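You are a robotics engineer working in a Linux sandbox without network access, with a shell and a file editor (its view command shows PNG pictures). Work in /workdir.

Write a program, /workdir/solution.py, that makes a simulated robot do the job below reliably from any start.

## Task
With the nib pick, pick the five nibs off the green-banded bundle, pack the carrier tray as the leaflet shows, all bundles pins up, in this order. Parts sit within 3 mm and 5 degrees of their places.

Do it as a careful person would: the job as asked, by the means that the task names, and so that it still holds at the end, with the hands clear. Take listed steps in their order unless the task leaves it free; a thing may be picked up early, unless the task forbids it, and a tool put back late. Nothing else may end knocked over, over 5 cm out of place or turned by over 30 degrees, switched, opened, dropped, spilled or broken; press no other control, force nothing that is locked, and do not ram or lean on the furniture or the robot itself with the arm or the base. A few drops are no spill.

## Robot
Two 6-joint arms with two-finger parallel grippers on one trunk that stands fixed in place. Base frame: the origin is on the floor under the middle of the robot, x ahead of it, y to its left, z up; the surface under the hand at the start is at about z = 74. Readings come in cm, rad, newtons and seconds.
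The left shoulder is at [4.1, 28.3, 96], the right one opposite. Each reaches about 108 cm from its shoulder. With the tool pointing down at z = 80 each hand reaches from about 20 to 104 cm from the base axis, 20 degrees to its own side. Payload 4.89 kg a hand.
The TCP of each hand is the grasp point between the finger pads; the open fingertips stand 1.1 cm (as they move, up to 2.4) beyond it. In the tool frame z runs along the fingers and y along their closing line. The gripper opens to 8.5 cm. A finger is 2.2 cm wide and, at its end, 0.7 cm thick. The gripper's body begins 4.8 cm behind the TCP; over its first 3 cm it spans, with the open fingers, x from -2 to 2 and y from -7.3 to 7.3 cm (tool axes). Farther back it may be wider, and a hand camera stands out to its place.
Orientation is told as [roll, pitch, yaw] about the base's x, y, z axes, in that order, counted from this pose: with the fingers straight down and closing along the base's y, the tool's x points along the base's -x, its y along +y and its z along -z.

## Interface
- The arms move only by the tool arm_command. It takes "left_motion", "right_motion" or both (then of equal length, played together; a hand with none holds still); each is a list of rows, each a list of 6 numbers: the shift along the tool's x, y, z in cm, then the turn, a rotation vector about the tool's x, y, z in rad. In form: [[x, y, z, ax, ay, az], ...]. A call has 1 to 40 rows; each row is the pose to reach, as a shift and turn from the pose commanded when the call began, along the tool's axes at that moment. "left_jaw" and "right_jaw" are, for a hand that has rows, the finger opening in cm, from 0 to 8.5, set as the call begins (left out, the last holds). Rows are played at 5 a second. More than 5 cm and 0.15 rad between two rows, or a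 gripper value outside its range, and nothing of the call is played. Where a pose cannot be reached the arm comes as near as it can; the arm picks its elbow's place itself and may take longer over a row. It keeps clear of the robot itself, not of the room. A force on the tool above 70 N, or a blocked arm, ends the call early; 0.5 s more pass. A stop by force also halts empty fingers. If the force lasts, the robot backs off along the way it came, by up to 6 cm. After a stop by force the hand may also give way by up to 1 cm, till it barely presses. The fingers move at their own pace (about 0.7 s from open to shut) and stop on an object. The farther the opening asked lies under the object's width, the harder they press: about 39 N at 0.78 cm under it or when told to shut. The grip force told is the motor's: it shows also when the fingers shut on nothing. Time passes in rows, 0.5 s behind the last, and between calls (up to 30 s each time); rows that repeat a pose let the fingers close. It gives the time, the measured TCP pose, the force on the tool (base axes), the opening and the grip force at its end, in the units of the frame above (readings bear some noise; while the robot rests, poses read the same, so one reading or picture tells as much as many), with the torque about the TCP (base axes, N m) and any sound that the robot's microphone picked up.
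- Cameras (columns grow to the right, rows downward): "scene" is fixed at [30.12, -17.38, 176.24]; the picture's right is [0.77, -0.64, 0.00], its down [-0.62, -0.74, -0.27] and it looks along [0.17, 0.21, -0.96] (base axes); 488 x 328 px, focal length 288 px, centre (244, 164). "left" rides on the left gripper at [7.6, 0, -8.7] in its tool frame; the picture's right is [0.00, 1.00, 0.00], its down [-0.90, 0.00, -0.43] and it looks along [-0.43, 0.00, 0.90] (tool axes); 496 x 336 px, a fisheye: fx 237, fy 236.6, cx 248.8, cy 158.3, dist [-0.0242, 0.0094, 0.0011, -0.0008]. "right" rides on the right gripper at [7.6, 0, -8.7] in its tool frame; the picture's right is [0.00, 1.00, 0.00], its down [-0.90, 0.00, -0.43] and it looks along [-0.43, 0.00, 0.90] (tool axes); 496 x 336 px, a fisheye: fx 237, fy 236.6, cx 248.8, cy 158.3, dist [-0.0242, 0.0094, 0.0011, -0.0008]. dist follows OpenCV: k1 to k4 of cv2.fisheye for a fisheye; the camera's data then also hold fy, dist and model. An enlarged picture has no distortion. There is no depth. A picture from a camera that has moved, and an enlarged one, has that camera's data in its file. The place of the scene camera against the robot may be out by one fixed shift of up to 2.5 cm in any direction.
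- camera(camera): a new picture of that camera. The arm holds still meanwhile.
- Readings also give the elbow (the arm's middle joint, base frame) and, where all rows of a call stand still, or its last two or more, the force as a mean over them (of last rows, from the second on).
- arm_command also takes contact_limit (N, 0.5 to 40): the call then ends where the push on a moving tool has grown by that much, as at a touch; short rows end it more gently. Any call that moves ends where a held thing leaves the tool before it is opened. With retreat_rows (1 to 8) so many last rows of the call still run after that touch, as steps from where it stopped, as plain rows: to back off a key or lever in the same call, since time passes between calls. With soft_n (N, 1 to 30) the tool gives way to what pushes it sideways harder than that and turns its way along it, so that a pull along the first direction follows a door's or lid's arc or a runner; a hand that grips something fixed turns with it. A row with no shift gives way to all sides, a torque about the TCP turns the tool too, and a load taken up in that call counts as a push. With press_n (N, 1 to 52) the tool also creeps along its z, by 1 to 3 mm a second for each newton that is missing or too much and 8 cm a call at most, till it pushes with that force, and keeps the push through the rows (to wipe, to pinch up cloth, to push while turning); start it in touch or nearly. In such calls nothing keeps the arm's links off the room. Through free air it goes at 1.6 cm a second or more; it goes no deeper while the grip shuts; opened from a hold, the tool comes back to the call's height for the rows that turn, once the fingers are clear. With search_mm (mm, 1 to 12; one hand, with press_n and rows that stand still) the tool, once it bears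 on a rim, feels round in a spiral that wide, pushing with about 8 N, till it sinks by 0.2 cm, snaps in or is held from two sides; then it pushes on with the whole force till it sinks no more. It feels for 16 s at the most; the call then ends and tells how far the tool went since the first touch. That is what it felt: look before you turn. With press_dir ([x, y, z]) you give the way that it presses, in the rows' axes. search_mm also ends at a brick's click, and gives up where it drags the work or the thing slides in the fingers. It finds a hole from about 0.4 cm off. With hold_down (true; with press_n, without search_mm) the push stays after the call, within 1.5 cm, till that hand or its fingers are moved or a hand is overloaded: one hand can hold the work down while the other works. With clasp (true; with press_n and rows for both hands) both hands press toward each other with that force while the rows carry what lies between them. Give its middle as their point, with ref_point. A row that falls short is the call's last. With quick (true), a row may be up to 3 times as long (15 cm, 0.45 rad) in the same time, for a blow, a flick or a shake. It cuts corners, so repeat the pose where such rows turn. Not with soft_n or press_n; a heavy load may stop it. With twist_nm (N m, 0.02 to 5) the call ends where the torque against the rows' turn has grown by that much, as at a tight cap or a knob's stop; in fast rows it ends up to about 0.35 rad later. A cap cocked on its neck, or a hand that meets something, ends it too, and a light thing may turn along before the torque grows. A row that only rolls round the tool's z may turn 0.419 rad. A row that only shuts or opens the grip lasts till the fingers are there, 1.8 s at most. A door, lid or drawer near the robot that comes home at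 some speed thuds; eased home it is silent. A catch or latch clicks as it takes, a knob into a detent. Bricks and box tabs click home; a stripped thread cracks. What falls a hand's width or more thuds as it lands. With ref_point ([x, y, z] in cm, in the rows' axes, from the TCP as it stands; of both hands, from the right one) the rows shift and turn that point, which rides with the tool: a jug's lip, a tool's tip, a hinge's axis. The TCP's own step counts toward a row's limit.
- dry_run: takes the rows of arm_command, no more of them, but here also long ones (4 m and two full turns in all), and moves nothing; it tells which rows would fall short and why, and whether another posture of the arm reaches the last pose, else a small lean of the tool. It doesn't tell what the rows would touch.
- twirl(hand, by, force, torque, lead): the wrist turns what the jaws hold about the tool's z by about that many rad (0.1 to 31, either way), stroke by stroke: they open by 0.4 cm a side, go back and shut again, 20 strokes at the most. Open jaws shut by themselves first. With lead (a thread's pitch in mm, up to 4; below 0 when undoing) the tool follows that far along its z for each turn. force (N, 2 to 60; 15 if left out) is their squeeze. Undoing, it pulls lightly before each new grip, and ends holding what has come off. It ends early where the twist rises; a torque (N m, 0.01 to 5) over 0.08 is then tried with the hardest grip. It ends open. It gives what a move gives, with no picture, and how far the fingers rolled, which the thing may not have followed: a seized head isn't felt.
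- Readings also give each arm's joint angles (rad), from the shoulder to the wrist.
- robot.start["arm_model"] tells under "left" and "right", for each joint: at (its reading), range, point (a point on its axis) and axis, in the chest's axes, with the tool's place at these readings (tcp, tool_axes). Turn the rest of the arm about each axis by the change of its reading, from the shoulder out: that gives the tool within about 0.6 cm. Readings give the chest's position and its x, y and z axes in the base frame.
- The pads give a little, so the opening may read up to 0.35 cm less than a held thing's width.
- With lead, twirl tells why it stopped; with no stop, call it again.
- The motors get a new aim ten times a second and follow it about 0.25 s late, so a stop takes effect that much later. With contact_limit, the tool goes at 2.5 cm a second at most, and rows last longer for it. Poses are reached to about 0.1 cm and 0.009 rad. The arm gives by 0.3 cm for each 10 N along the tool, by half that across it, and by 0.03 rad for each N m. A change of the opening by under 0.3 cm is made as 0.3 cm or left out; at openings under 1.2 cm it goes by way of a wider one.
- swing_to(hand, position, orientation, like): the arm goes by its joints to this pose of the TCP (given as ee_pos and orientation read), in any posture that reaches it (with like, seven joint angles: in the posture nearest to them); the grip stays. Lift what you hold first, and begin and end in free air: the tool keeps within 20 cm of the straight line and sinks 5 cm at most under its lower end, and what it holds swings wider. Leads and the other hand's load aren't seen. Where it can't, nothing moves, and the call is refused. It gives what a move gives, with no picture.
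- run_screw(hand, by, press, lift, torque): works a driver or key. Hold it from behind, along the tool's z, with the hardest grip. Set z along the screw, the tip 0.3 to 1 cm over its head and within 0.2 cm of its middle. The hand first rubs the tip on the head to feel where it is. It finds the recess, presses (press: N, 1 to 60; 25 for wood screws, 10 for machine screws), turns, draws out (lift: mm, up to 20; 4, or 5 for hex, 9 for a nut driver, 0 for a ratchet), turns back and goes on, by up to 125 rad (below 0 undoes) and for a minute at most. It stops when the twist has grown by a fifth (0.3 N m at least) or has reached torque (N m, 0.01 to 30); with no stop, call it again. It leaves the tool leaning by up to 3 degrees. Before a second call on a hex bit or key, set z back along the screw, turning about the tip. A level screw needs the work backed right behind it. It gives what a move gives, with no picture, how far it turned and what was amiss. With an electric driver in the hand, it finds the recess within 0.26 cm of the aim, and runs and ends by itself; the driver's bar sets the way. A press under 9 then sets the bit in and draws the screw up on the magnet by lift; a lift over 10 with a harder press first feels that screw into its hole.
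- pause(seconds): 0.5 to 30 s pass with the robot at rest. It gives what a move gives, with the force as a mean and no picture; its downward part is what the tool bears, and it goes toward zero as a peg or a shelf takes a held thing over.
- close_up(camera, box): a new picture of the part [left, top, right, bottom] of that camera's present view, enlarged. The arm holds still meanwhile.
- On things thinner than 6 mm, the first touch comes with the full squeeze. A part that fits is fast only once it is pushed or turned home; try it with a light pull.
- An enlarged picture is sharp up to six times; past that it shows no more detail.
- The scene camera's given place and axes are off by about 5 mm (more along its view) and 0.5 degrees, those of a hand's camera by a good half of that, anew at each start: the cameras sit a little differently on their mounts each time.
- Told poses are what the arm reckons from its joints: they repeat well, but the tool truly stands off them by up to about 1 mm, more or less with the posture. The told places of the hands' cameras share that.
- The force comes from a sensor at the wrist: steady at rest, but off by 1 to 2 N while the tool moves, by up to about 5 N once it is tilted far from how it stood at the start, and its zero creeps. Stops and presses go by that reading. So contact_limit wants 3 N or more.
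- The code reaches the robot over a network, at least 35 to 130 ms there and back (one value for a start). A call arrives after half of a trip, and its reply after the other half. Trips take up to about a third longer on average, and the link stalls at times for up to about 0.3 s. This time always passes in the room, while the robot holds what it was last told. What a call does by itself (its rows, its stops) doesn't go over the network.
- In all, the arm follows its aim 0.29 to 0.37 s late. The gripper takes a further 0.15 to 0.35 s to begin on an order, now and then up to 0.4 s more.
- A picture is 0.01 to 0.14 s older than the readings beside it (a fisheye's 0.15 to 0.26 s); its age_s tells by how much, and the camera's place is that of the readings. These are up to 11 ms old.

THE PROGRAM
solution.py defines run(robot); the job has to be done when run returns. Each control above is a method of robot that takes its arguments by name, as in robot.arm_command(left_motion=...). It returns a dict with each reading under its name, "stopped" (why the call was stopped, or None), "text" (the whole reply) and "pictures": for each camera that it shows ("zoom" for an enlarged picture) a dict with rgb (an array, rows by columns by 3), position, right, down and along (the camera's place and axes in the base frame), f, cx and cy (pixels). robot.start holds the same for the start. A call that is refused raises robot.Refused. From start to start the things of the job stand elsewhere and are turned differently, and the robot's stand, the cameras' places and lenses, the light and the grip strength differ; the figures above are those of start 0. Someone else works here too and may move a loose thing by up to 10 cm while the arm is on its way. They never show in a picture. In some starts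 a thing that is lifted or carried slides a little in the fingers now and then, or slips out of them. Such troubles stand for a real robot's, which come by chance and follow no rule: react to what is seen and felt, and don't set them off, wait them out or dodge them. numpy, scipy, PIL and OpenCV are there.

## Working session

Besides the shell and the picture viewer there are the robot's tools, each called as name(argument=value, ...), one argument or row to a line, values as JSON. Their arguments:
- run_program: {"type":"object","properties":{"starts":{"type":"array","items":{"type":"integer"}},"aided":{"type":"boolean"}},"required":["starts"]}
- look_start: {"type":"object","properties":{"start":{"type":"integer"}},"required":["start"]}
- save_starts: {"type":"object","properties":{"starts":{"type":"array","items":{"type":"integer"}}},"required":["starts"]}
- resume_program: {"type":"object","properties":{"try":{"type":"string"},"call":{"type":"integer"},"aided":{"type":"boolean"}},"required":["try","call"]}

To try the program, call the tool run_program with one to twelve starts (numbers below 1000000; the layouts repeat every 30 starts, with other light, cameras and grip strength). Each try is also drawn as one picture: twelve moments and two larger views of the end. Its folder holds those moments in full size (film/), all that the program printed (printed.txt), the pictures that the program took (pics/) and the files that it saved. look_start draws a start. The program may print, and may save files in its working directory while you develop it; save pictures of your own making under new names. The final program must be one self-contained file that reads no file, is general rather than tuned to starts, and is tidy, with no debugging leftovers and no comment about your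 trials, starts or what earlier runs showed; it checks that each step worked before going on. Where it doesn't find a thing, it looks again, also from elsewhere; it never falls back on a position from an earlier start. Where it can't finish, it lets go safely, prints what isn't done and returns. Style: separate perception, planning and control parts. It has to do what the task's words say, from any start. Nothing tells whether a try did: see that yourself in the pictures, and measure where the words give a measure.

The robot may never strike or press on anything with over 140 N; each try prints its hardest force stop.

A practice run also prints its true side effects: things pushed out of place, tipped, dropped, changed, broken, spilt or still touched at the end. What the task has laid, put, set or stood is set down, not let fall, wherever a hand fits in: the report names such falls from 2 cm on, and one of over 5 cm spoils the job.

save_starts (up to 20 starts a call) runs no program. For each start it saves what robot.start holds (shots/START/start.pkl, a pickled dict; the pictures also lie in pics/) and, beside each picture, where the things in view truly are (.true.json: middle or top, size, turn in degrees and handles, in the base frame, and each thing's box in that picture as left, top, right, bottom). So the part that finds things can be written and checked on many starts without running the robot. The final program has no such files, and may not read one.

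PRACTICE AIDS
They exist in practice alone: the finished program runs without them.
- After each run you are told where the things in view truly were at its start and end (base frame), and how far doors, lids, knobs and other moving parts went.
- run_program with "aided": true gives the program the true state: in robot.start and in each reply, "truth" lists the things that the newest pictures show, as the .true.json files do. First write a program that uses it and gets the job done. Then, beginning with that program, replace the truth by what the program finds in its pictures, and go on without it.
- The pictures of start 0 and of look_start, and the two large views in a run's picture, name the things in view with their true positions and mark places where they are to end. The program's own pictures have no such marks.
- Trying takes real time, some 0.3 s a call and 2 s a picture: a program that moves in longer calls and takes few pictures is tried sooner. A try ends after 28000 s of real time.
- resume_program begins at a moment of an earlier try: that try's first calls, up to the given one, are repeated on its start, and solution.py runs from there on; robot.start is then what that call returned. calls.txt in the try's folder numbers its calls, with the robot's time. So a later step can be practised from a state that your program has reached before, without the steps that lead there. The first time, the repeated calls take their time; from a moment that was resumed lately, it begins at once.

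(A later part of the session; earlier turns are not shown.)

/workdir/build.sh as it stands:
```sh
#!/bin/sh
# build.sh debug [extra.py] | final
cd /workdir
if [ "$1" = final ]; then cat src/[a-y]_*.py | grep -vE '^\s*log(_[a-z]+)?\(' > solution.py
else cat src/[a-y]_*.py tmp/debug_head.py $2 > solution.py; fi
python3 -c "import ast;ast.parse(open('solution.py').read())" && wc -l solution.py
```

run_program(
  starts=[122,125,126,127,128,133,137,139,140,143,146,148],
  aided=true,
)

```text
start 122: the program ran to its end; ended at 1206 s after 415 calls; force stops 0; side effects: none; picture: runs/040_start122/film.png
truly, at the start (base frame, cm): nib pick middle [68.0, -11.2, 75.7], turned -90.0 degrees; green-banded bundle middle [69.8, 2.7, 76.0], turned -170.0 degrees; carrier tray middle [88.1, -4.3, 76.2], turned -139.0 degrees; slotted divider middle [85.3, 18.5, 75.9], turned -90.0 degrees; slotted divider middle [90.3, 19.0, 76.3], turned -90.0 degrees; slotted divider middle [93.7, 19.0, 76.3], turned -90.0 degrees; slotted divider middle [97.1, 19.2, 76.3], turned -90.0 degrees; picked tube bundle middle [68.4, 27.6, 76.3], turned -86.0 degrees; picked tube bundle middle [76.1, 27.6, 77.7], turned -51.0 degrees; picked tube bundle middle [68.2, 17.2, 76.3], turned 81.0 degrees; picked tube bundle middle [76.0, 17.1, 76.3], turned -93.0 degrees; picked tube bundle middle [68.8, -27.9, 77.7], turned 64.0 degrees; picked tube bundle middle [76.5, -28.7, 76.3], turned 87.0 degrees; picked tube bundle middle [67.6, -38.1, 76.3], turned -93.0 degrees; picked tube bundle middle [75.4, -39.0, 77.7], turned -176.0 degrees; dust hood middle [100.5, -34.8, 77.2], turned 80.0 degrees
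truly, at the end (base frame, cm): nib pick middle [68.0, -11.2, 75.7], turned -90.0 degrees; green-banded bundle middle [65.8, 5.7, 77.4], turned 30.0 degrees; carrier tray middle [79.1, -2.9, 76.2], turned -153.0 degrees; slotted divider middle [80.2, -5.2, 76.3], turned -153.0 degrees; slotted divider middle [78.0, -0.6, 76.3], turned 27.0 degrees; slotted divider middle [81.3, -1.8, 76.3], turned -63.0 degrees; slotted divider middle [76.8, -4.0, 76.3], turned -63.0 degrees; picked tube bundle middle [68.4, 27.6, 76.3], turned -86.0 degrees; picked tube bundle middle [76.1, 27.6, 77.7], turned -51.0 degrees; picked tube bundle middle [68.2, 17.2, 76.3], turned 78.0 degrees; picked tube bundle middle [75.8, 17.2, 76.3], turned -95.0 degrees; picked tube bundle middle [68.8, -27.9, 77.7], turned 64.0 degrees; picked tube bundle middle [76.5, -28.7, 76.3], turned 87.0 degrees; picked tube bundle middle [67.6, -38.1, 76.3], turned -93.0 degrees; picked tube bundle middle [75.4, -39.0, 77.7], turned -176.0 degrees; dust hood middle [100.5, -34.8, 77.2], turned 80.0 degrees
[217 c100] Could not yet fit the dividers: the divider slipped out of the left hand.
[476 c189] Could not yet fit the dividers: the divider does not go into its place.
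[555 c214] Could not yet fit the dividers: the divider slipped out of the left hand.
[720 c260] Could not yet fit the dividers: the divider slipped out of the right hand.
[1206 c415] The job is done.
[1206 c415] real 2754 cpu 479

start 125: the program ran to its end; ended at 1197 s after 301 calls; force stops 0; side effects: none; picture: runs/040_start125/film.png
truly, at the start (base frame, cm): nib pick middle [63.0, 3.8, 75.7], turned -90.0 degrees; green-banded bundle middle [70.0, 11.6, 76.0], turned 153.0 degrees; carrier tray middle [86.4, 11.9, 76.2], turned -22.0 degrees; slotted divider middle [81.9, 34.0, 76.3], turned -90.0 degrees; slotted divider middle [85.3, 34.0, 76.3], turned -90.0 degrees; slotted divider middle [88.7, 34.0, 76.3], turned -90.0 degrees; slotted divider middle [92.1, 34.0, 76.3], turned -90.0 degrees; picked tube bundle middle [65.6, 43.2, 76.3], turned -87.0 degrees; picked tube bundle middle [73.4, 43.1, 77.7], turned -51.0 degrees; picked tube bundle middle [65.4, 32.8, 76.3], turned 81.0 degrees; picked tube bundle middle [73.2, 32.7, 76.3], turned -94.0 degrees; picked tube bundle middle [63.1, -13.9, 77.7], turned 66.0 degrees; picked tube bundle middle [70.9, -14.4, 76.3], turned 89.0 degrees; picked tube bundle middle [62.4, -24.2, 76.3], turned -91.0 degrees; picked tube bundle middle [70.2, -24.8, 77.7], turned -174.0 degrees; dust hood middle [90.8, -14.8, 77.2], turned -92.0 degrees
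truly, at the end (base frame, cm): nib pick middle [63.0, 3.8, 75.7], turned -90.0 degrees; green-banded bundle middle [65.8, 16.0, 77.4], turned 1.0 degrees; carrier tray middle [78.7, 5.9, 76.2], turned -36.0 degrees; slotted divider middle [79.4, 33.8, 75.6], turned -91.0 degrees; slotted divider middle [79.5, 32.4, 75.8], turned -90.0 degrees; slotted divider middle [88.7, 34.0, 76.3], turned -90.0 degrees; slotted divider middle [92.1, 34.0, 76.3], turned -90.0 degrees; picked tube bundle middle [65.6, 43.2, 76.3], turned 169.0 degrees; picked tube bundle middle [73.3, 43.1, 77.7], turned -51.0 degrees; picked tube bundle middle [65.4, 32.8, 76.3], turned 134.0 degrees; picked tube bundle middle [73.2, 32.7, 76.3], turned 170.0 degrees; picked tube bundle middle [63.1, -13.9, 77.7], turned 66.0 degrees; picked tube bundle middle [70.9, -14.4, 76.3], turned 89.0 degrees; picked tube bundle middle [62.4, -24.2, 76.3], turned -91.0 degrees; picked tube bundle middle [70.2, -24.8, 77.7], turned -174.0 degrees; dust hood middle [90.8, -14.8, 77.2], turned -92.0 degrees
[216 c100] Could not yet fit the dividers: the divider slipped out of the left hand.
[273 c113] Could not yet fit the dividers: the divider had to be drawn free.
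[329 c126] Could not yet fit the dividers: the divider had to be drawn free.
[392 c143] Could not yet fit the dividers: the divider slipped out of the left hand.
[1198 c301] Not done: fit the dividers
[1198 c301] real 3416 cpu 901

start 126: the program ran to its end; ended at 766 s after 277 calls; force stops 0; side effects: none; picture: runs/040_start126/film.png
truly, at the start (base frame, cm): nib pick middle [68.0, -6.2, 75.7], turned -90.0 degrees; green-banded bundle middle [67.7, 8.8, 76.0], turned 161.0 degrees; carrier tray middle [82.3, 2.3, 76.2], turned -87.0 degrees; slotted divider middle [86.9, 24.0, 76.3], turned -90.0 degrees; slotted divider middle [100.6, 23.6, 75.9], turned -79.0 degrees; slotted divider middle [93.7, 24.0, 76.3], turned -90.0 degrees; slotted divider middle [97.1, 24.0, 76.3], turned -90.0 degrees; picked tube bundle middle [69.4, 34.4, 76.3], turned -81.0 degrees; picked tube bundle middle [77.1, 35.0, 77.7], turned -46.0 degrees; picked tube bundle middle [70.2, 24.0, 76.3], turned 86.0 degrees; picked tube bundle middle [77.9, 24.6, 76.3], turned -88.0 degrees; picked tube bundle middle [67.8, -24.3, 77.7], turned 73.0 degrees; picked tube bundle middle [75.6, -23.8, 76.3], turned 96.0 degrees; picked tube bundle middle [68.5, -34.6, 76.3], turned -84.0 degrees; picked tube bundle middle [76.3, -34.2, 77.7], turned -167.0 degrees; dust hood middle [94.7, -18.8, 77.2], turned -173.0 degrees
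truly, at the end (base frame, cm): nib pick middle [68.0, -6.2, 75.7], turned -90.0 degrees; green-banded bundle middle [67.7, 8.8, 76.0], turned 161.0 degrees; carrier tray middle [80.5, -0.8, 76.2], turned -102.0 degrees; slotted divider middle [79.9, -3.3, 76.3], turned 168.0 degrees; slotted divider middle [81.0, 1.6, 76.3], turned 168.0 degrees; slotted divider middle [82.9, -1.4, 76.3], turned 78.0 degrees; slotted divider middle [78.0, -0.3, 76.3], turned 78.0 degrees; picked tube bundle middle [69.4, 34.4, 76.3], turned -97.0 degrees; picked tube bundle middle [77.1, 35.0, 77.7], turned -46.0 degrees; picked tube bundle middle [70.2, 24.0, 76.3], turned 106.0 degrees; picked tube bundle middle [77.9, 24.6, 76.3], turned -104.0 degrees; picked tube bundle middle [67.8, -24.3, 77.7], turned 73.0 degrees; picked tube bundle middle [75.6, -23.8, 76.3], turned 96.0 degrees; picked tube bundle middle [68.5, -34.6, 76.3], turned -84.0 degrees; picked tube bundle middle [76.3, -34.2, 77.7], turned -167.0 degrees; dust hood middle [94.7, -18.8, 77.2], turned -173.0 degrees
[191 c87] Could not yet fit the dividers: the divider slipped out of the left hand.
[440 c172] Could not yet fit the dividers: the divider slipped out of the left hand.
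[500 c188] Could not yet fit the dividers: the fingers did not close on the divider.
[766 c277] The job is done.
[766 c277] real 1601 cpu 233

start 127: the program ran to its end; ended at 1186 s after 274 calls; force stops 0; side effects: none; picture: runs/040_start127/film.png
truly, at the start (base frame, cm): nib pick middle [58.0, -11.2, 75.7], turned -90.0 degrees; green-banded bundle middle [58.0, 0.0, 76.0], turned -162.0 degrees; carrier tray middle [78.6, -2.2, 76.2], turned -89.0 degrees; slotted divider middle [76.9, 19.0, 76.3], turned -90.0 degrees; slotted divider middle [91.7, 16.8, 75.9], turned -77.0 degrees; slotted divider middle [83.7, 19.0, 76.3], turned -90.0 degrees; slotted divider middle [87.1, 19.0, 76.3], turned -90.0 degrees; picked tube bundle middle [59.6, 26.5, 76.3], turned -84.0 degrees; picked tube bundle middle [67.4, 26.7, 77.7], turned -49.0 degrees; picked tube bundle middle [59.8, 16.1, 76.3], turned 83.0 degrees; picked tube bundle middle [67.6, 16.2, 76.3], turned -91.0 degrees; picked tube bundle middle [58.5, -28.6, 77.7], turned 70.0 degrees; picked tube bundle middle [66.3, -28.6, 76.3], turned 93.0 degrees; picked tube bundle middle [58.4, -38.9, 76.3], turned -87.0 degrees; picked tube bundle middle [66.3, -39.0, 77.7], turned -170.0 degrees; dust hood middle [85.5, -25.7, 77.2], turned 75.0 degrees
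truly, at the end (base frame, cm): nib pick middle [58.0, -11.2, 75.7], turned -90.0 degrees; green-banded bundle middle [58.0, 0.0, 76.0], turned -162.0 degrees; carrier tray middle [78.6, -2.2, 76.2], turned -89.0 degrees; slotted divider middle [76.4, 8.2, 74.1], turned -178.0 degrees; slotted divider middle [91.7, 16.8, 75.9], turned -77.0 degrees; slotted divider middle [83.7, 19.1, 76.3], turned -90.0 degrees; slotted divider middle [87.1, 19.0, 76.3], turned -90.0 degrees; picked tube bundle middle [59.6, 26.5, 76.3], turned -88.0 degrees; picked tube bundle middle [67.4, 26.7, 77.7], turned -49.0 degrees; picked tube bundle middle [59.8, 16.1, 76.3], turned 89.0 degrees; picked tube bundle middle [67.6, 16.2, 76.3], turned -95.0 degrees; picked tube bundle middle [58.5, -28.6, 77.7], turned 70.0 degrees; picked tube bundle middle [66.3, -28.6, 76.3], turned 93.0 degrees; picked tube bundle middle [58.4, -38.9, 76.3], turned -87.0 degrees; picked tube bundle middle [66.3, -39.0, 77.7], turned -170.0 degrees; dust hood middle [85.5, -25.7, 77.2], turned 75.0 degrees
[152 c72] Could not yet fit the dividers: the divider slipped out of the left hand.
[1152 c273] Could not yet fit the dividers: test cap.
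[1152 c273] Could not yet fit the dividers: test cap.
[1152 c273] Could not yet fit the dividers: test cap.
[1186 c274] Not done: fit the dividers
[1186 c274] real 3383 cpu 906

start 128: the program ran to its end; ended at 1331 s after 335 calls; force stops 0; side effects: none; picture: runs/040_start128/film.png
truly, at the start (base frame, cm): nib pick middle [63.0, -11.2, 75.7], turned -90.0 degrees; green-banded bundle middle [62.0, 8.3, 76.0], turned -178.0 degrees; carrier tray middle [87.7, -5.7, 76.2], turned -82.0 degrees; slotted divider middle [80.5, 18.2, 75.9], turned -91.0 degrees; slotted divider middle [85.3, 19.0, 76.3], turned -90.0 degrees; slotted divider middle [88.7, 19.0, 76.3], turned -90.0 degrees; slotted divider middle [92.1, 19.0, 76.3], turned -90.0 degrees; picked tube bundle middle [63.7, 30.4, 76.3], turned -83.0 degrees; picked tube bundle middle [71.5, 30.8, 77.7], turned -47.0 degrees; picked tube bundle middle [64.2, 20.0, 76.3], turned 84.0 degrees; picked tube bundle middle [72.0, 20.4, 76.3], turned -90.0 degrees; picked tube bundle middle [64.2, -29.8, 77.7], turned 63.0 degrees; picked tube bundle middle [72.0, -30.7, 76.3], turned 86.0 degrees; picked tube bundle middle [63.0, -40.1, 76.3], turned -94.0 degrees; picked tube bundle middle [70.8, -41.0, 77.7], turned -177.0 degrees; dust hood middle [89.3, -30.9, 77.2], turned -97.0 degrees
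truly, at the end (base frame, cm): nib pick middle [63.0, -11.2, 75.7], turned -90.0 degrees; green-banded bundle middle [62.0, 8.3, 76.0], turned -178.0 degrees; carrier tray middle [78.6, -1.2, 76.2], turned -82.0 degrees; slotted divider middle [78.9, -3.7, 76.3], turned -172.0 degrees; slotted divider middle [81.2, 16.4, 75.4], turned -146.0 degrees; slotted divider middle [88.7, 19.0, 76.3], turned -90.0 degrees; slotted divider middle [92.1, 19.0, 76.3], turned -90.0 degrees; picked tube bundle middle [63.7, 30.4, 76.3], turned -74.0 degrees; picked tube bundle middle [71.5, 30.8, 77.7], turned -47.0 degrees; picked tube bundle middle [64.2, 20.0, 76.3], turned 60.0 degrees; picked tube bundle middle [72.0, 20.4, 76.3], turned -80.0 degrees; picked tube bundle middle [64.2, -29.8, 77.7], turned 63.0 degrees; picked tube bundle middle [72.0, -30.7, 76.3], turned 86.0 degrees; picked tube bundle middle [63.0, -40.1, 76.3], turned -94.0 degrees; picked tube bundle middle [70.8, -41.0, 77.7], turned -177.0 degrees; dust hood middle [89.3, -30.9, 77.2], turned -97.0 degrees
[182 c85] Could not yet fit the dividers: the divider slipped out of the left hand.
[400 c152] Could not yet fit the dividers: the divider slipped out of the left hand.
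[1297 c334] Could not yet fit the dividers: test cap.
[1297 c334] Could not yet fit the dividers: test cap.
[1331 c335] Not done: fit the dividers
[1331 c335] real 3478 cpu 925

start 133: the program ran to its end; ended at 915 s after 308 calls; force stops 0; side effects: none; picture: runs/040_start133/film.png
truly, at the start (base frame, cm): nib pick middle [68.0, -1.2, 75.7], turned -90.0 degrees; green-banded bundle middle [66.4, 10.1, 76.0], turned 152.0 degrees; carrier tray middle [88.5, 3.0, 76.2], turned 92.0 degrees; slotted divider middle [85.5, 29.5, 75.9], turned -89.0 degrees; slotted divider middle [90.3, 29.0, 76.3], turned -90.0 degrees; slotted divider middle [93.7, 29.0, 76.3], turned -90.0 degrees; slotted divider middle [97.1, 29.0, 76.3], turned -90.0 degrees; picked tube bundle middle [67.9, 40.2, 76.3], turned -84.0 degrees; picked tube bundle middle [75.6, 40.5, 77.7], turned -49.0 degrees; picked tube bundle middle [68.1, 29.8, 76.3], turned 83.0 degrees; picked tube bundle middle [75.9, 30.0, 76.3], turned -91.0 degrees; picked tube bundle middle [70.2, -17.7, 77.7], turned 64.0 degrees; picked tube bundle middle [78.0, -18.4, 76.3], turned 87.0 degrees; picked tube bundle middle [69.2, -28.0, 76.3], turned -93.0 degrees; picked tube bundle middle [77.0, -28.7, 77.7], turned -176.0 degrees; dust hood middle [95.5, -18.4, 77.2], turned 99.0 degrees
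truly, at the end (base frame, cm): nib pick middle [68.0, -1.2, 75.7], turned -90.0 degrees; green-banded bundle middle [66.4, 10.1, 76.0], turned 152.0 degrees; carrier tray middle [80.5, 1.4, 76.2], turned 91.0 degrees; slotted divider middle [80.6, -1.1, 76.3], turned -179.0 degrees; slotted divider middle [80.5, 3.9, 76.3], turned -179.0 degrees; slotted divider middle [83.0, 1.4, 76.3], turned -89.0 degrees; slotted divider middle [78.0, 1.3, 76.3], turned -89.0 degrees; picked tube bundle middle [67.9, 40.2, 76.3], turned -84.0 degrees; picked tube bundle middle [75.6, 40.5, 77.7], turned -49.0 degrees; picked tube bundle middle [68.1, 29.8, 76.3], turned 83.0 degrees; picked tube bundle middle [75.9, 30.0, 76.3], turned -91.0 degrees; picked tube bundle middle [70.2, -17.7, 77.7], turned 64.0 degrees; picked tube bundle middle [78.0, -18.4, 76.3], turned 87.0 degrees; picked tube bundle middle [69.2, -28.0, 76.3], turned -93.0 degrees; picked tube bundle middle [77.0, -28.7, 77.7], turned -176.0 degrees; dust hood middle [95.5, -18.4, 77.2], turned 99.0 degrees
[225 c103] Could not yet fit the dividers: the divider slipped out of the left hand.
[445 c171] Could not yet fit the dividers: the divider slipped out of the left hand.
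[500 c184] Could not yet fit the dividers: the divider had to be drawn free.
[718 c251] Could not yet fit the dividers: the divider slipped out of the left hand.
[915 c308] The job is done.
[915 c308] real 2200 cpu 322

start 137: the program ran to its end; ended at 1077 s after 353 calls; force stops 0; side effects: none; picture: runs/040_start137/film.png
truly, at the start (base frame, cm): nib pick middle [68.0, -11.2, 75.7], turned -90.0 degrees; green-banded bundle middle [67.9, 4.0, 76.0], turned 136.0 degrees; carrier tray middle [88.3, -6.9, 76.2], turned -96.0 degrees; slotted divider middle [86.9, 19.0, 76.3], turned -90.0 degrees; slotted divider middle [90.3, 18.8, 76.3], turned -91.0 degrees; slotted divider middle [93.7, 19.0, 76.3], turned -90.0 degrees; slotted divider middle [97.1, 19.0, 76.3], turned -90.0 degrees; picked tube bundle middle [70.4, 30.8, 76.3], turned -97.0 degrees; picked tube bundle middle [78.0, 29.3, 77.7], turned -61.0 degrees; picked tube bundle middle [68.4, 20.6, 76.3], turned 71.0 degrees; picked tube bundle middle [76.1, 19.1, 76.3], turned -103.0 degrees; picked tube bundle middle [71.6, -31.6, 77.7], turned 54.0 degrees; picked tube bundle middle [79.2, -33.7, 76.3], turned 77.0 degrees; picked tube bundle middle [68.9, -41.6, 76.3], turned -103.0 degrees; picked tube bundle middle [76.5, -43.7, 77.7], turned 174.0 degrees; dust hood middle [97.2, -29.7, 77.2], turned -90.0 degrees
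truly, at the end (base frame, cm): 
[182 c85] Could not yet fit the dividers: the divider slipped out of the left hand.
[471 c163] Could not yet fit the dividers: the divider slipped out of the left hand.
[678 c228] Could not yet fit the dividers: the divider slipped out of the left hand.
[892 c297] Could not yet fit the dividers: perched by the test.
[1077 c353] The job is done.
[1077 c353] real 2725 cpu 471

start 139: the program ran to its end; ended at 678 s after 209 calls; force stops 0; side effects: none; picture: runs/040_start139/film.png
truly, at the start (base frame, cm): nib pick middle [68.0, -1.2, 75.7], turned -90.0 degrees; green-banded bundle middle [68.4, 13.2, 76.0], turned 160.0 degrees; carrier tray middle [97.4, 0.3, 76.2], turned 1.0 degrees; slotted divider middle [85.6, 27.7, 75.9], turned -90.0 degrees; slotted divider middle [101.8, 26.1, 75.9], turned -107.0 degrees; slotted divider middle [93.7, 29.0, 76.3], turned -90.0 degrees; slotted divider middle [97.1, 29.0, 76.3], turned -90.0 degrees; picked tube bundle middle [69.4, 39.5, 76.3], turned -86.0 degrees; picked tube bundle middle [77.1, 39.5, 77.7], turned -50.0 degrees; picked tube bundle middle [69.3, 29.1, 76.3], turned 81.0 degrees; picked tube bundle middle [77.1, 29.0, 76.3], turned -93.0 degrees; picked tube bundle middle [70.1, -17.9, 77.7], turned 69.0 degrees; picked tube bundle middle [77.9, -17.9, 76.3], turned 92.0 degrees; picked tube bundle middle [70.0, -28.3, 76.3], turned -88.0 degrees; picked tube bundle middle [77.9, -28.3, 77.7], turned -171.0 degrees; dust hood middle [95.3, -22.6, 77.2], turned -88.0 degrees
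truly, at the end (base frame, cm): nib pick middle [68.0, -1.2, 75.7], turned -90.0 degrees; green-banded bundle middle [68.4, 13.2, 76.0], turned 160.0 degrees; carrier tray middle [78.7, 0.5, 76.2], turned 0.0 degrees; slotted divider middle [78.7, -2.0, 76.3], turned 179.0 degrees; slotted divider middle [95.4, 18.5, 75.6], turned -140.0 degrees; slotted divider middle [93.7, 29.0, 76.3], turned -90.0 degrees; slotted divider middle [97.0, 29.1, 76.3], turned -90.0 degrees; picked tube bundle middle [69.4, 39.5, 76.3], turned -86.0 degrees; picked tube bundle middle [77.1, 39.5, 77.7], turned -50.0 degrees; picked tube bundle middle [69.3, 29.1, 76.3], turned 81.0 degrees; picked tube bundle middle [77.1, 29.0, 76.3], turned -93.0 degrees; picked tube bundle middle [70.1, -17.9, 77.7], turned 69.0 degrees; picked tube bundle middle [77.9, -17.9, 76.3], turned 92.0 degrees; picked tube bundle middle [70.0, -28.3, 76.3], turned -88.0 degrees; picked tube bundle middle [77.9, -28.3, 77.7], turned -171.0 degrees; dust hood middle [95.3, -22.6, 77.2], turned -88.0 degrees
[140 c65] Could not yet fit the dividers: the tray is not where it was.
[233 c107] Could not yet fit the dividers: the divider slipped out of the left hand.
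[277 c117] Could not yet fit the dividers: the divider is not where it was.
[325 c128] Could not yet fit the dividers: the divider is not where it was.
[678 c209] Not done: fit the dividers
[678 c209] real 2236 cpu 411

start 140: the program ran to its end; ended at 1335 s after 345 calls; force stops 0; side effects: none; picture: runs/040_start140/film.png
truly, at the start (base frame, cm): nib pick middle [53.0, -16.2, 75.7], turned -90.0 degrees; green-banded bundle middle [51.9, -3.5, 76.0], turned 135.0 degrees; carrier tray middle [76.5, -14.8, 76.2], turned 52.0 degrees; slotted divider middle [68.9, 13.8, 75.9], turned -93.0 degrees; slotted divider middle [75.3, 14.0, 76.3], turned -90.0 degrees; slotted divider middle [78.7, 14.0, 76.3], turned -90.0 degrees; slotted divider middle [82.1, 14.0, 76.3], turned -90.0 degrees; picked tube bundle middle [52.6, 21.0, 76.3], turned -87.0 degrees; picked tube bundle middle [60.4, 20.8, 77.7], turned -52.0 degrees; picked tube bundle middle [52.3, 10.6, 76.3], turned 80.0 degrees; picked tube bundle middle [60.1, 10.4, 76.3], turned -94.0 degrees; picked tube bundle middle [53.5, -38.5, 77.7], turned 73.0 degrees; picked tube bundle middle [61.3, -38.1, 76.3], turned 96.0 degrees; picked tube bundle middle [54.0, -48.8, 76.3], turned -84.0 degrees; picked tube bundle middle [61.8, -48.4, 77.7], turned -167.0 degrees; dust hood middle [82.6, -43.8, 77.2], turned -8.0 degrees
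truly, at the end (base frame, cm): nib pick middle [53.0, -16.2, 75.7], turned -90.0 degrees; green-banded bundle middle [51.9, -3.5, 76.0], turned 135.0 degrees; carrier tray middle [70.6, -10.2, 76.2], turned 52.0 degrees; slotted divider middle [72.6, -11.7, 76.3], turned 52.0 degrees; slotted divider middle [66.1, 5.8, 74.1], turned -111.0 degrees; slotted divider middle [78.7, 14.0, 76.3], turned -90.0 degrees; slotted divider middle [82.1, 14.0, 76.3], turned -90.0 degrees; picked tube bundle middle [52.6, 21.0, 76.3], turned -55.0 degrees; picked tube bundle middle [60.4, 20.8, 77.7], turned -52.0 degrees; picked tube bundle middle [52.4, 10.6, 76.3], turned 28.0 degrees; picked tube bundle middle [59.8, 10.4, 76.3], turned -56.0 degrees; picked tube bundle middle [53.5, -38.5, 77.7], turned 73.0 degrees; picked tube bundle middle [61.3, -38.1, 76.3], turned 96.0 degrees; picked tube bundle middle [54.0, -48.8, 76.3], turned -84.0 degrees; picked tube bundle middle [61.8, -48.4, 77.7], turned -167.0 degrees; dust hood middle [82.6, -43.8, 77.2], turned -8.0 degrees
[179 c87] Could not yet fit the dividers: the divider slipped out of the left hand.
[380 c153] Could not yet fit the dividers: the divider slipped out of the left hand.
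[1330 c344] Could not yet fit the dividers: test cap.
[1330 c344] Could not yet fit the dividers: test cap.
[1335 c345] Not done: fit the dividers
[1335 c345] real 3448 cpu 901

start 143: the program ran to its end; ended at 716 s after 211 calls; force stops 0; side effects: none; picture: runs/040_start143/film.png
truly, at the start (base frame, cm): nib pick middle [48.0, -11.2, 75.7], turned -90.0 degrees; green-banded bundle middle [47.6, -0.1, 76.0], turned 180.0 degrees; carrier tray middle [67.8, -5.9, 76.2], turned -170.0 degrees; slotted divider middle [66.9, 19.0, 76.3], turned -90.0 degrees; slotted divider middle [70.3, 19.0, 76.3], turned -90.0 degrees; slotted divider middle [73.7, 19.0, 76.3], turned -90.0 degrees; slotted divider middle [77.1, 19.0, 76.3], turned -90.0 degrees; picked tube bundle middle [48.9, 25.0, 76.3], turned -82.0 degrees; picked tube bundle middle [56.7, 25.6, 77.7], turned -46.0 degrees; picked tube bundle middle [49.6, 14.6, 76.3], turned 86.0 degrees; picked tube bundle middle [57.4, 15.2, 76.3], turned -89.0 degrees; picked tube bundle middle [48.6, -32.8, 77.7], turned 64.0 degrees; picked tube bundle middle [56.4, -33.6, 76.3], turned 87.0 degrees; picked tube bundle middle [47.5, -43.1, 76.3], turned -93.0 degrees; picked tube bundle middle [55.4, -43.9, 77.7], turned -176.0 degrees; dust hood middle [75.8, -36.0, 77.2], turned 73.0 degrees
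truly, at the end (base frame, cm): nib pick middle [48.0, -11.2, 75.7], turned -90.0 degrees; green-banded bundle middle [47.6, -0.1, 76.0], turned 180.0 degrees; carrier tray middle [63.2, -13.1, 76.2], turned -174.0 degrees; slotted divider middle [63.4, -15.1, 74.6], turned -24.0 degrees; slotted divider middle [70.3, 19.0, 76.3], turned -90.0 degrees; slotted divider middle [73.7, 19.0, 76.3], turned -90.0 degrees; slotted divider middle [77.1, 19.0, 76.3], turned -90.0 degrees; picked tube bundle middle [48.9, 25.0, 76.3], turned -89.0 degrees; picked tube bundle middle [56.7, 25.6, 77.7], turned -46.0 degrees; picked tube bundle middle [49.6, 14.6, 76.3], turned 96.0 degrees; picked tube bundle middle [57.4, 15.2, 76.3], turned 2.0 degrees; picked tube bundle middle [48.6, -32.8, 77.7], turned 64.0 degrees; picked tube bundle middle [56.4, -33.6, 76.3], turned 87.0 degrees; picked tube bundle middle [47.5, -43.1, 76.3], turned -93.0 degrees; picked tube bundle middle [55.4, -43.9, 77.7], turned -176.0 degrees; dust hood middle [75.8, -36.0, 77.2], turned 73.0 degrees
[152 c74] Could not yet fit the dividers: the divider slipped out of the left hand.
[315 c118] Could not yet fit the dividers: the divider slipped out of the right hand.
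[372 c131] Could not yet fit the dividers: the divider had to be drawn free.
[430 c144] Could not yet fit the dividers: the divider had to be drawn free.
[716 c211] Not done: fit the dividers
[716 c211] real 2319 cpu 437

start 146: the program ran to its end; ended at 553 s after 211 calls; force stops 0; side effects: none; picture: runs/040_start146/film.png
truly, at the start (base frame, cm): nib pick middle [68.0, -1.2, 75.7], turned -90.0 degrees; green-banded bundle middle [69.6, 11.6, 76.0], turned -169.0 degrees; carrier tray middle [89.8, 5.6, 76.2], turned 165.0 degrees; slotted divider middle [86.9, 29.0, 76.3], turned -90.0 degrees; slotted divider middle [90.3, 29.0, 76.3], turned -90.0 degrees; slotted divider middle [93.7, 29.0, 76.3], turned -90.0 degrees; slotted divider middle [97.1, 29.0, 76.3], turned -90.0 degrees; picked tube bundle middle [70.4, 38.3, 76.3], turned -84.0 degrees; picked tube bundle middle [78.2, 38.6, 77.7], turned -48.0 degrees; picked tube bundle middle [70.8, 27.9, 76.3], turned 83.0 degrees; picked tube bundle middle [78.6, 28.1, 76.3], turned -91.0 degrees; picked tube bundle middle [67.0, -20.8, 77.7], turned 72.0 degrees; picked tube bundle middle [74.8, -20.5, 76.3], turned 95.0 degrees; picked tube bundle middle [67.4, -31.2, 76.3], turned -85.0 degrees; picked tube bundle middle [75.3, -30.9, 77.7], turned -168.0 degrees; dust hood middle [94.7, -18.3, 77.2], turned -63.0 degrees
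truly, at the end (base frame, cm): 
[275 c132] Could not yet fit the dividers: the divider is not where it was.
[322 c142] Could not yet fit the dividers: the divider is not where it was.
[391 c162] Could not yet fit the dividers: perched by the test.
[553 c211] The job is done.
[553 c211] real 1315 cpu 192

start 148: the program ran to its end; ended at 934 s after 341 calls; force stops 0; side effects: none; picture: runs/040_start148/film.png
truly, at the start (base frame, cm): nib pick middle [58.0, -1.2, 75.7], turned -90.0 degrees; green-banded bundle middle [65.3, 4.6, 76.0], turned 168.0 degrees; carrier tray middle [82.6, 4.7, 76.2], turned -101.0 degrees; slotted divider middle [76.9, 29.0, 76.3], turned -90.0 degrees; slotted divider middle [91.7, 25.1, 75.9], turned -91.0 degrees; slotted divider middle [83.7, 29.0, 76.3], turned -90.0 degrees; slotted divider middle [87.1, 29.0, 76.3], turned -90.0 degrees; picked tube bundle middle [60.1, 37.3, 76.3], turned -85.0 degrees; picked tube bundle middle [67.9, 37.4, 77.7], turned -50.0 degrees; picked tube bundle middle [60.2, 26.9, 76.3], turned 82.0 degrees; picked tube bundle middle [68.0, 26.9, 76.3], turned -92.0 degrees; picked tube bundle middle [59.2, -23.5, 77.7], turned 69.0 degrees; picked tube bundle middle [67.0, -23.6, 76.3], turned 92.0 degrees; picked tube bundle middle [58.9, -33.8, 76.3], turned -88.0 degrees; picked tube bundle middle [66.8, -34.0, 77.7], turned -171.0 degrees; dust hood middle [83.7, -21.6, 77.2], turned -89.0 degrees
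truly, at the end (base frame, cm): 
[194 c93] Could not yet fit the dividers: the divider slipped out of the left hand.
[399 c159] Could not yet fit the dividers: the divider slipped out of the left hand.
[446 c170] Could not yet fit the dividers: the left hand has no way to grasp the divider.
[550 c208] Could not yet fit the dividers: the divider slipped out of the left hand.
[934 c341] The job is done.
[934 c341] real 2283 cpu 342
```

```bash
cd /workdir; ./build.sh final; cp solution.py tmp/final_040.py; for s in 125 127 128 140; do echo "== $s"; grep -v "divider votes" runs/040_start$s/log.txt | awk '/slipped out/{n=NR; buf=""} {if(n&&NR-n<16) buf=buf"\n"$0} END{print buf}' | grep -v "  at " | cut -c1-200; done
```

```text
2854 solution.py
== 125

[392 c143 v45] Could not yet fit the dividers: the divider slipped out of the left hand.
[405 c151 v49] round divider LEVEL STEREO
[405 c151 v49] round divider LEVEL [88.7 33.9 76.1] t180 (err 0.23 t180) [78.2 33.2 76.1] t180 (err 1.39 t143) STEREO
[405 c151 v49] looked for divider [83.998 26.567 76.   ] 0.0 [([92.1, 34.1, 76.1], 0), ([88.7, 34.0, 76.1], 0), ([78.0, 33.7, 76.1], 0)]
[447 c159 v53] fallen divider [79.268 32.448 75.807] 142.0 0.5 0.69
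[447 c159 v53] round divider LEVEL STEREO
[447 c159 v53] round divider LEVEL [88.7 33.9 76.1] t180 (err 0.25 t180) [92.1 33.9 76.1] t180 (err 0.23 t180) STEREO
[447 c159 v53] looked for divider [91.998 26.567 76.   ] 0.0 [([92.1, 34.1, 76.1], 0), ([88.7, 34.0, 76.1], 0), ([78.0, 33.7, 76.1], 0)]
[489 c167 v57] fallen divider [79.214 32.184 75.534] 143.0 0.5 0.69
[489 c167 v57] round divider LEVEL STEREO
[489 c167 v57] round divider LEVEL [92.1 34.  76.1] t180 (err 0.21 t180) [88.7 33.9 76.1] t180 (err 0.21 t180) [78.3 32.6 76.1] t180 (err 1.30 t143) STEREO
[489 c167 v57] looked for divider [83.998 34.567 76.   ] 0.0 [([92.1, 34.1, 76.1], 0), ([88.7, 34.0, 76.1], 0), ([78.0, 33.7, 76.1], 0)]
[532 c175 v61] round divider LEVEL STEREO
[532 c175 v61] round divider LEVEL [77.9 33.8 76.1] t180 (err 1.62 t143) STEREO
[532 c175 v61] looked for divider [75.998 26.567 76.   ] 0.0 [([92.1, 34.1, 76.1], 0), ([88.7, 34.0, 76.1], 0), ([78.0, 33.7, 76.1], 0)]
== 127

[152 c72 v29] Could not yet fit the dividers: the divider slipped out of the left hand.
[163 c80 v33] round divider LEVEL STEREO
[163 c80 v33] round divider LEVEL STEREO
[163 c80 v33] looked for divider [78.327 -0.813 76.   ] 0.0 []
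[203 c88 v37] round divider LEVEL STEREO
[203 c88 v37] round divider LEVEL STEREO
[203 c88 v37] looked for divider [86.327 -0.813 76.   ] 0.0 []
[246 c96 v41] round divider LEVEL STEREO
[246 c96 v41] round divider LEVEL [83.9 19.  76.1] t180 (err 0.26 t179) STEREO
[246 c96 v41] looked for divider [78.327  7.187 76.   ] 0.0 [([91.6, 16.9, 76.1], 0), ([87.3, 19.0, 76.1], 0), ([83.8, 18.9, 76.1], 0)]
[287 c104 v45] round divider LEVEL STEREO
[287 c104 v45] round divider LEVEL STEREO
[287 c104 v45] looked for divider [70.327 -0.813 76.   ] 0.0 []
[336 c113 v49] round divider LEVEL STEREO
[336 c113 v49] round divider LEVEL STEREO
== 128

[400 c152 v45] Could not yet fit the dividers: the divider slipped out of the left hand.
[412 c160 v49] round divider LEVEL STEREO
[412 c160 v49] round divider LEVEL [78.8 -3.9 76.1] t0 (err 0.29 t0) STEREO
[412 c160 v49] looked for divider [81.385  9.252 76.   ] 0.0 [([92.2, 19.0, 76.1], 0), ([88.8, 19.1, 76.1], 0), ([78.9, -3.7, 76.3], 0)]
[452 c168 v53] round divider LEVEL STEREO
[452 c168 v53] round divider LEVEL [92.2 18.9 76.1] t180 (err 0.26 t180) STEREO
[452 c168 v53] looked for divider [89.385  9.252 76.   ] 0.0 [([92.2, 19.0, 76.1], 0), ([88.8, 19.1, 76.1], 0), ([78.9, -3.7, 76.3], 0)]
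[494 c176 v57] round divider LEVEL STEREO
[494 c176 v57] round divider LEVEL [88.8 18.9 76.1] t180 (err 0.26 t180) [92.3 18.9 76.1] t180 (err 0.27 t180) STEREO
[494 c176 v57] looked for divider [81.385 17.252 76.   ] 0.0 [([92.2, 19.0, 76.1], 0), ([88.8, 19.1, 76.1], 0)]
[537 c184 v61] round divider LEVEL STEREO
[537 c184 v61] round divider LEVEL STEREO
[537 c184 v61] looked for divider [73.385  9.252 76.   ] 0.0 [([78.9, -3.7, 76.3], 0)]
[578 c192 v65] round divider LEVEL STEREO
[578 c192 v65] round divider LEVEL [78.9 -3.8 76.1] t0 (err 0.21 t0) STEREO
== 140

[380 c153 v45] Could not yet fit the dividers: the divider slipped out of the left hand.
[394 c162 v49] round divider LEVEL STEREO
[394 c162 v49] round divider LEVEL [ 72.6 -11.8  76.1] t0 (err 0.23 t0) STEREO
[394 c162 v49] looked for divider [70.211 -2.945 76.   ] 0.0 [([72.5, -11.7, 76.3], 0)]
[434 c170 v53] round divider LEVEL STEREO
[434 c170 v53] round divider LEVEL [ 72.6 -11.8  76.1] t0 (err 0.22 t0) STEREO
[434 c170 v53] looked for divider [78.211 -2.945 76.   ] 0.0 [([82.2, 14.1, 76.1], 0), ([72.5, -11.7, 76.3], 0), ([78.7, 13.9, 76.1], 0)]
[476 c178 v57] round divider LEVEL STEREO
[476 c178 v57] round divider LEVEL STEREO
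[476 c178 v57] looked for divider [70.211  5.055 76.   ] 0.0 [([82.2, 14.1, 76.1], 0), ([72.5, -11.7, 76.3], 0), ([78.7, 13.9, 76.1], 0)]
[517 c186 v61] round divider LEVEL STEREO
[517 c186 v61] round divider LEVEL STEREO
[517 c186 v61] looked for divider [62.211 -2.945 76.   ] 0.0 [([72.5, -11.7, 76.3], 0)]
[564 c195 v65] round divider LEVEL STEREO
[564 c195 v65] round divider LEVEL [ 72.6 -11.7  76.1] t0 (err 0.21 t0) STEREO
```

```bash
cd /workdir && wc -l src/*.py solution.py && ./build.sh final && python3 tmp/lint2.py
```

```text
   127 src/a_geom.py
    86 src/b_kin.py
    61 src/b_parts.py
   104 src/c_view.py
   111 src/d_fit.py
   166 src/e_blue.py
   214 src/f_bundle.py
   168 src/g_divider.py
   102 src/h_pick.py
   175 src/i_fallen.py
    84 src/i_refit.py
   207 src/j_room.py
   417 src/k_plan.py
   179 src/m_ctl.py
   186 src/n_scout.py
   494 src/p_job.py
  2854 solution.py
  5735 total
2854 solution.py
dups []
longest lines [148, 147, 147, 146, 145, 142, 141, 141, 140, 139]
```

```bash
cd /workdir && cmp solution.py tmp/final_040.py && python3 -c "import ast;ast.parse(open('solution.py').read())" && grep -n "log(" solution.py | head
```

```text
835:    level = np.log(top.rgb.mean(axis=-1) + 10)
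954:            level = np.log(view.sample(pixels, greyness(view.rgb)) + 10)
966:    level = np.log(greyness(top.rgb) + 10)
1018:    level = np.log(greyness(top.rgb) + 10)
1056:    warm, level = warmth(top.rgb), np.log(greyness(top.rgb) + 10)
1150:    return np.log(greyness(rgb) + 10)
```

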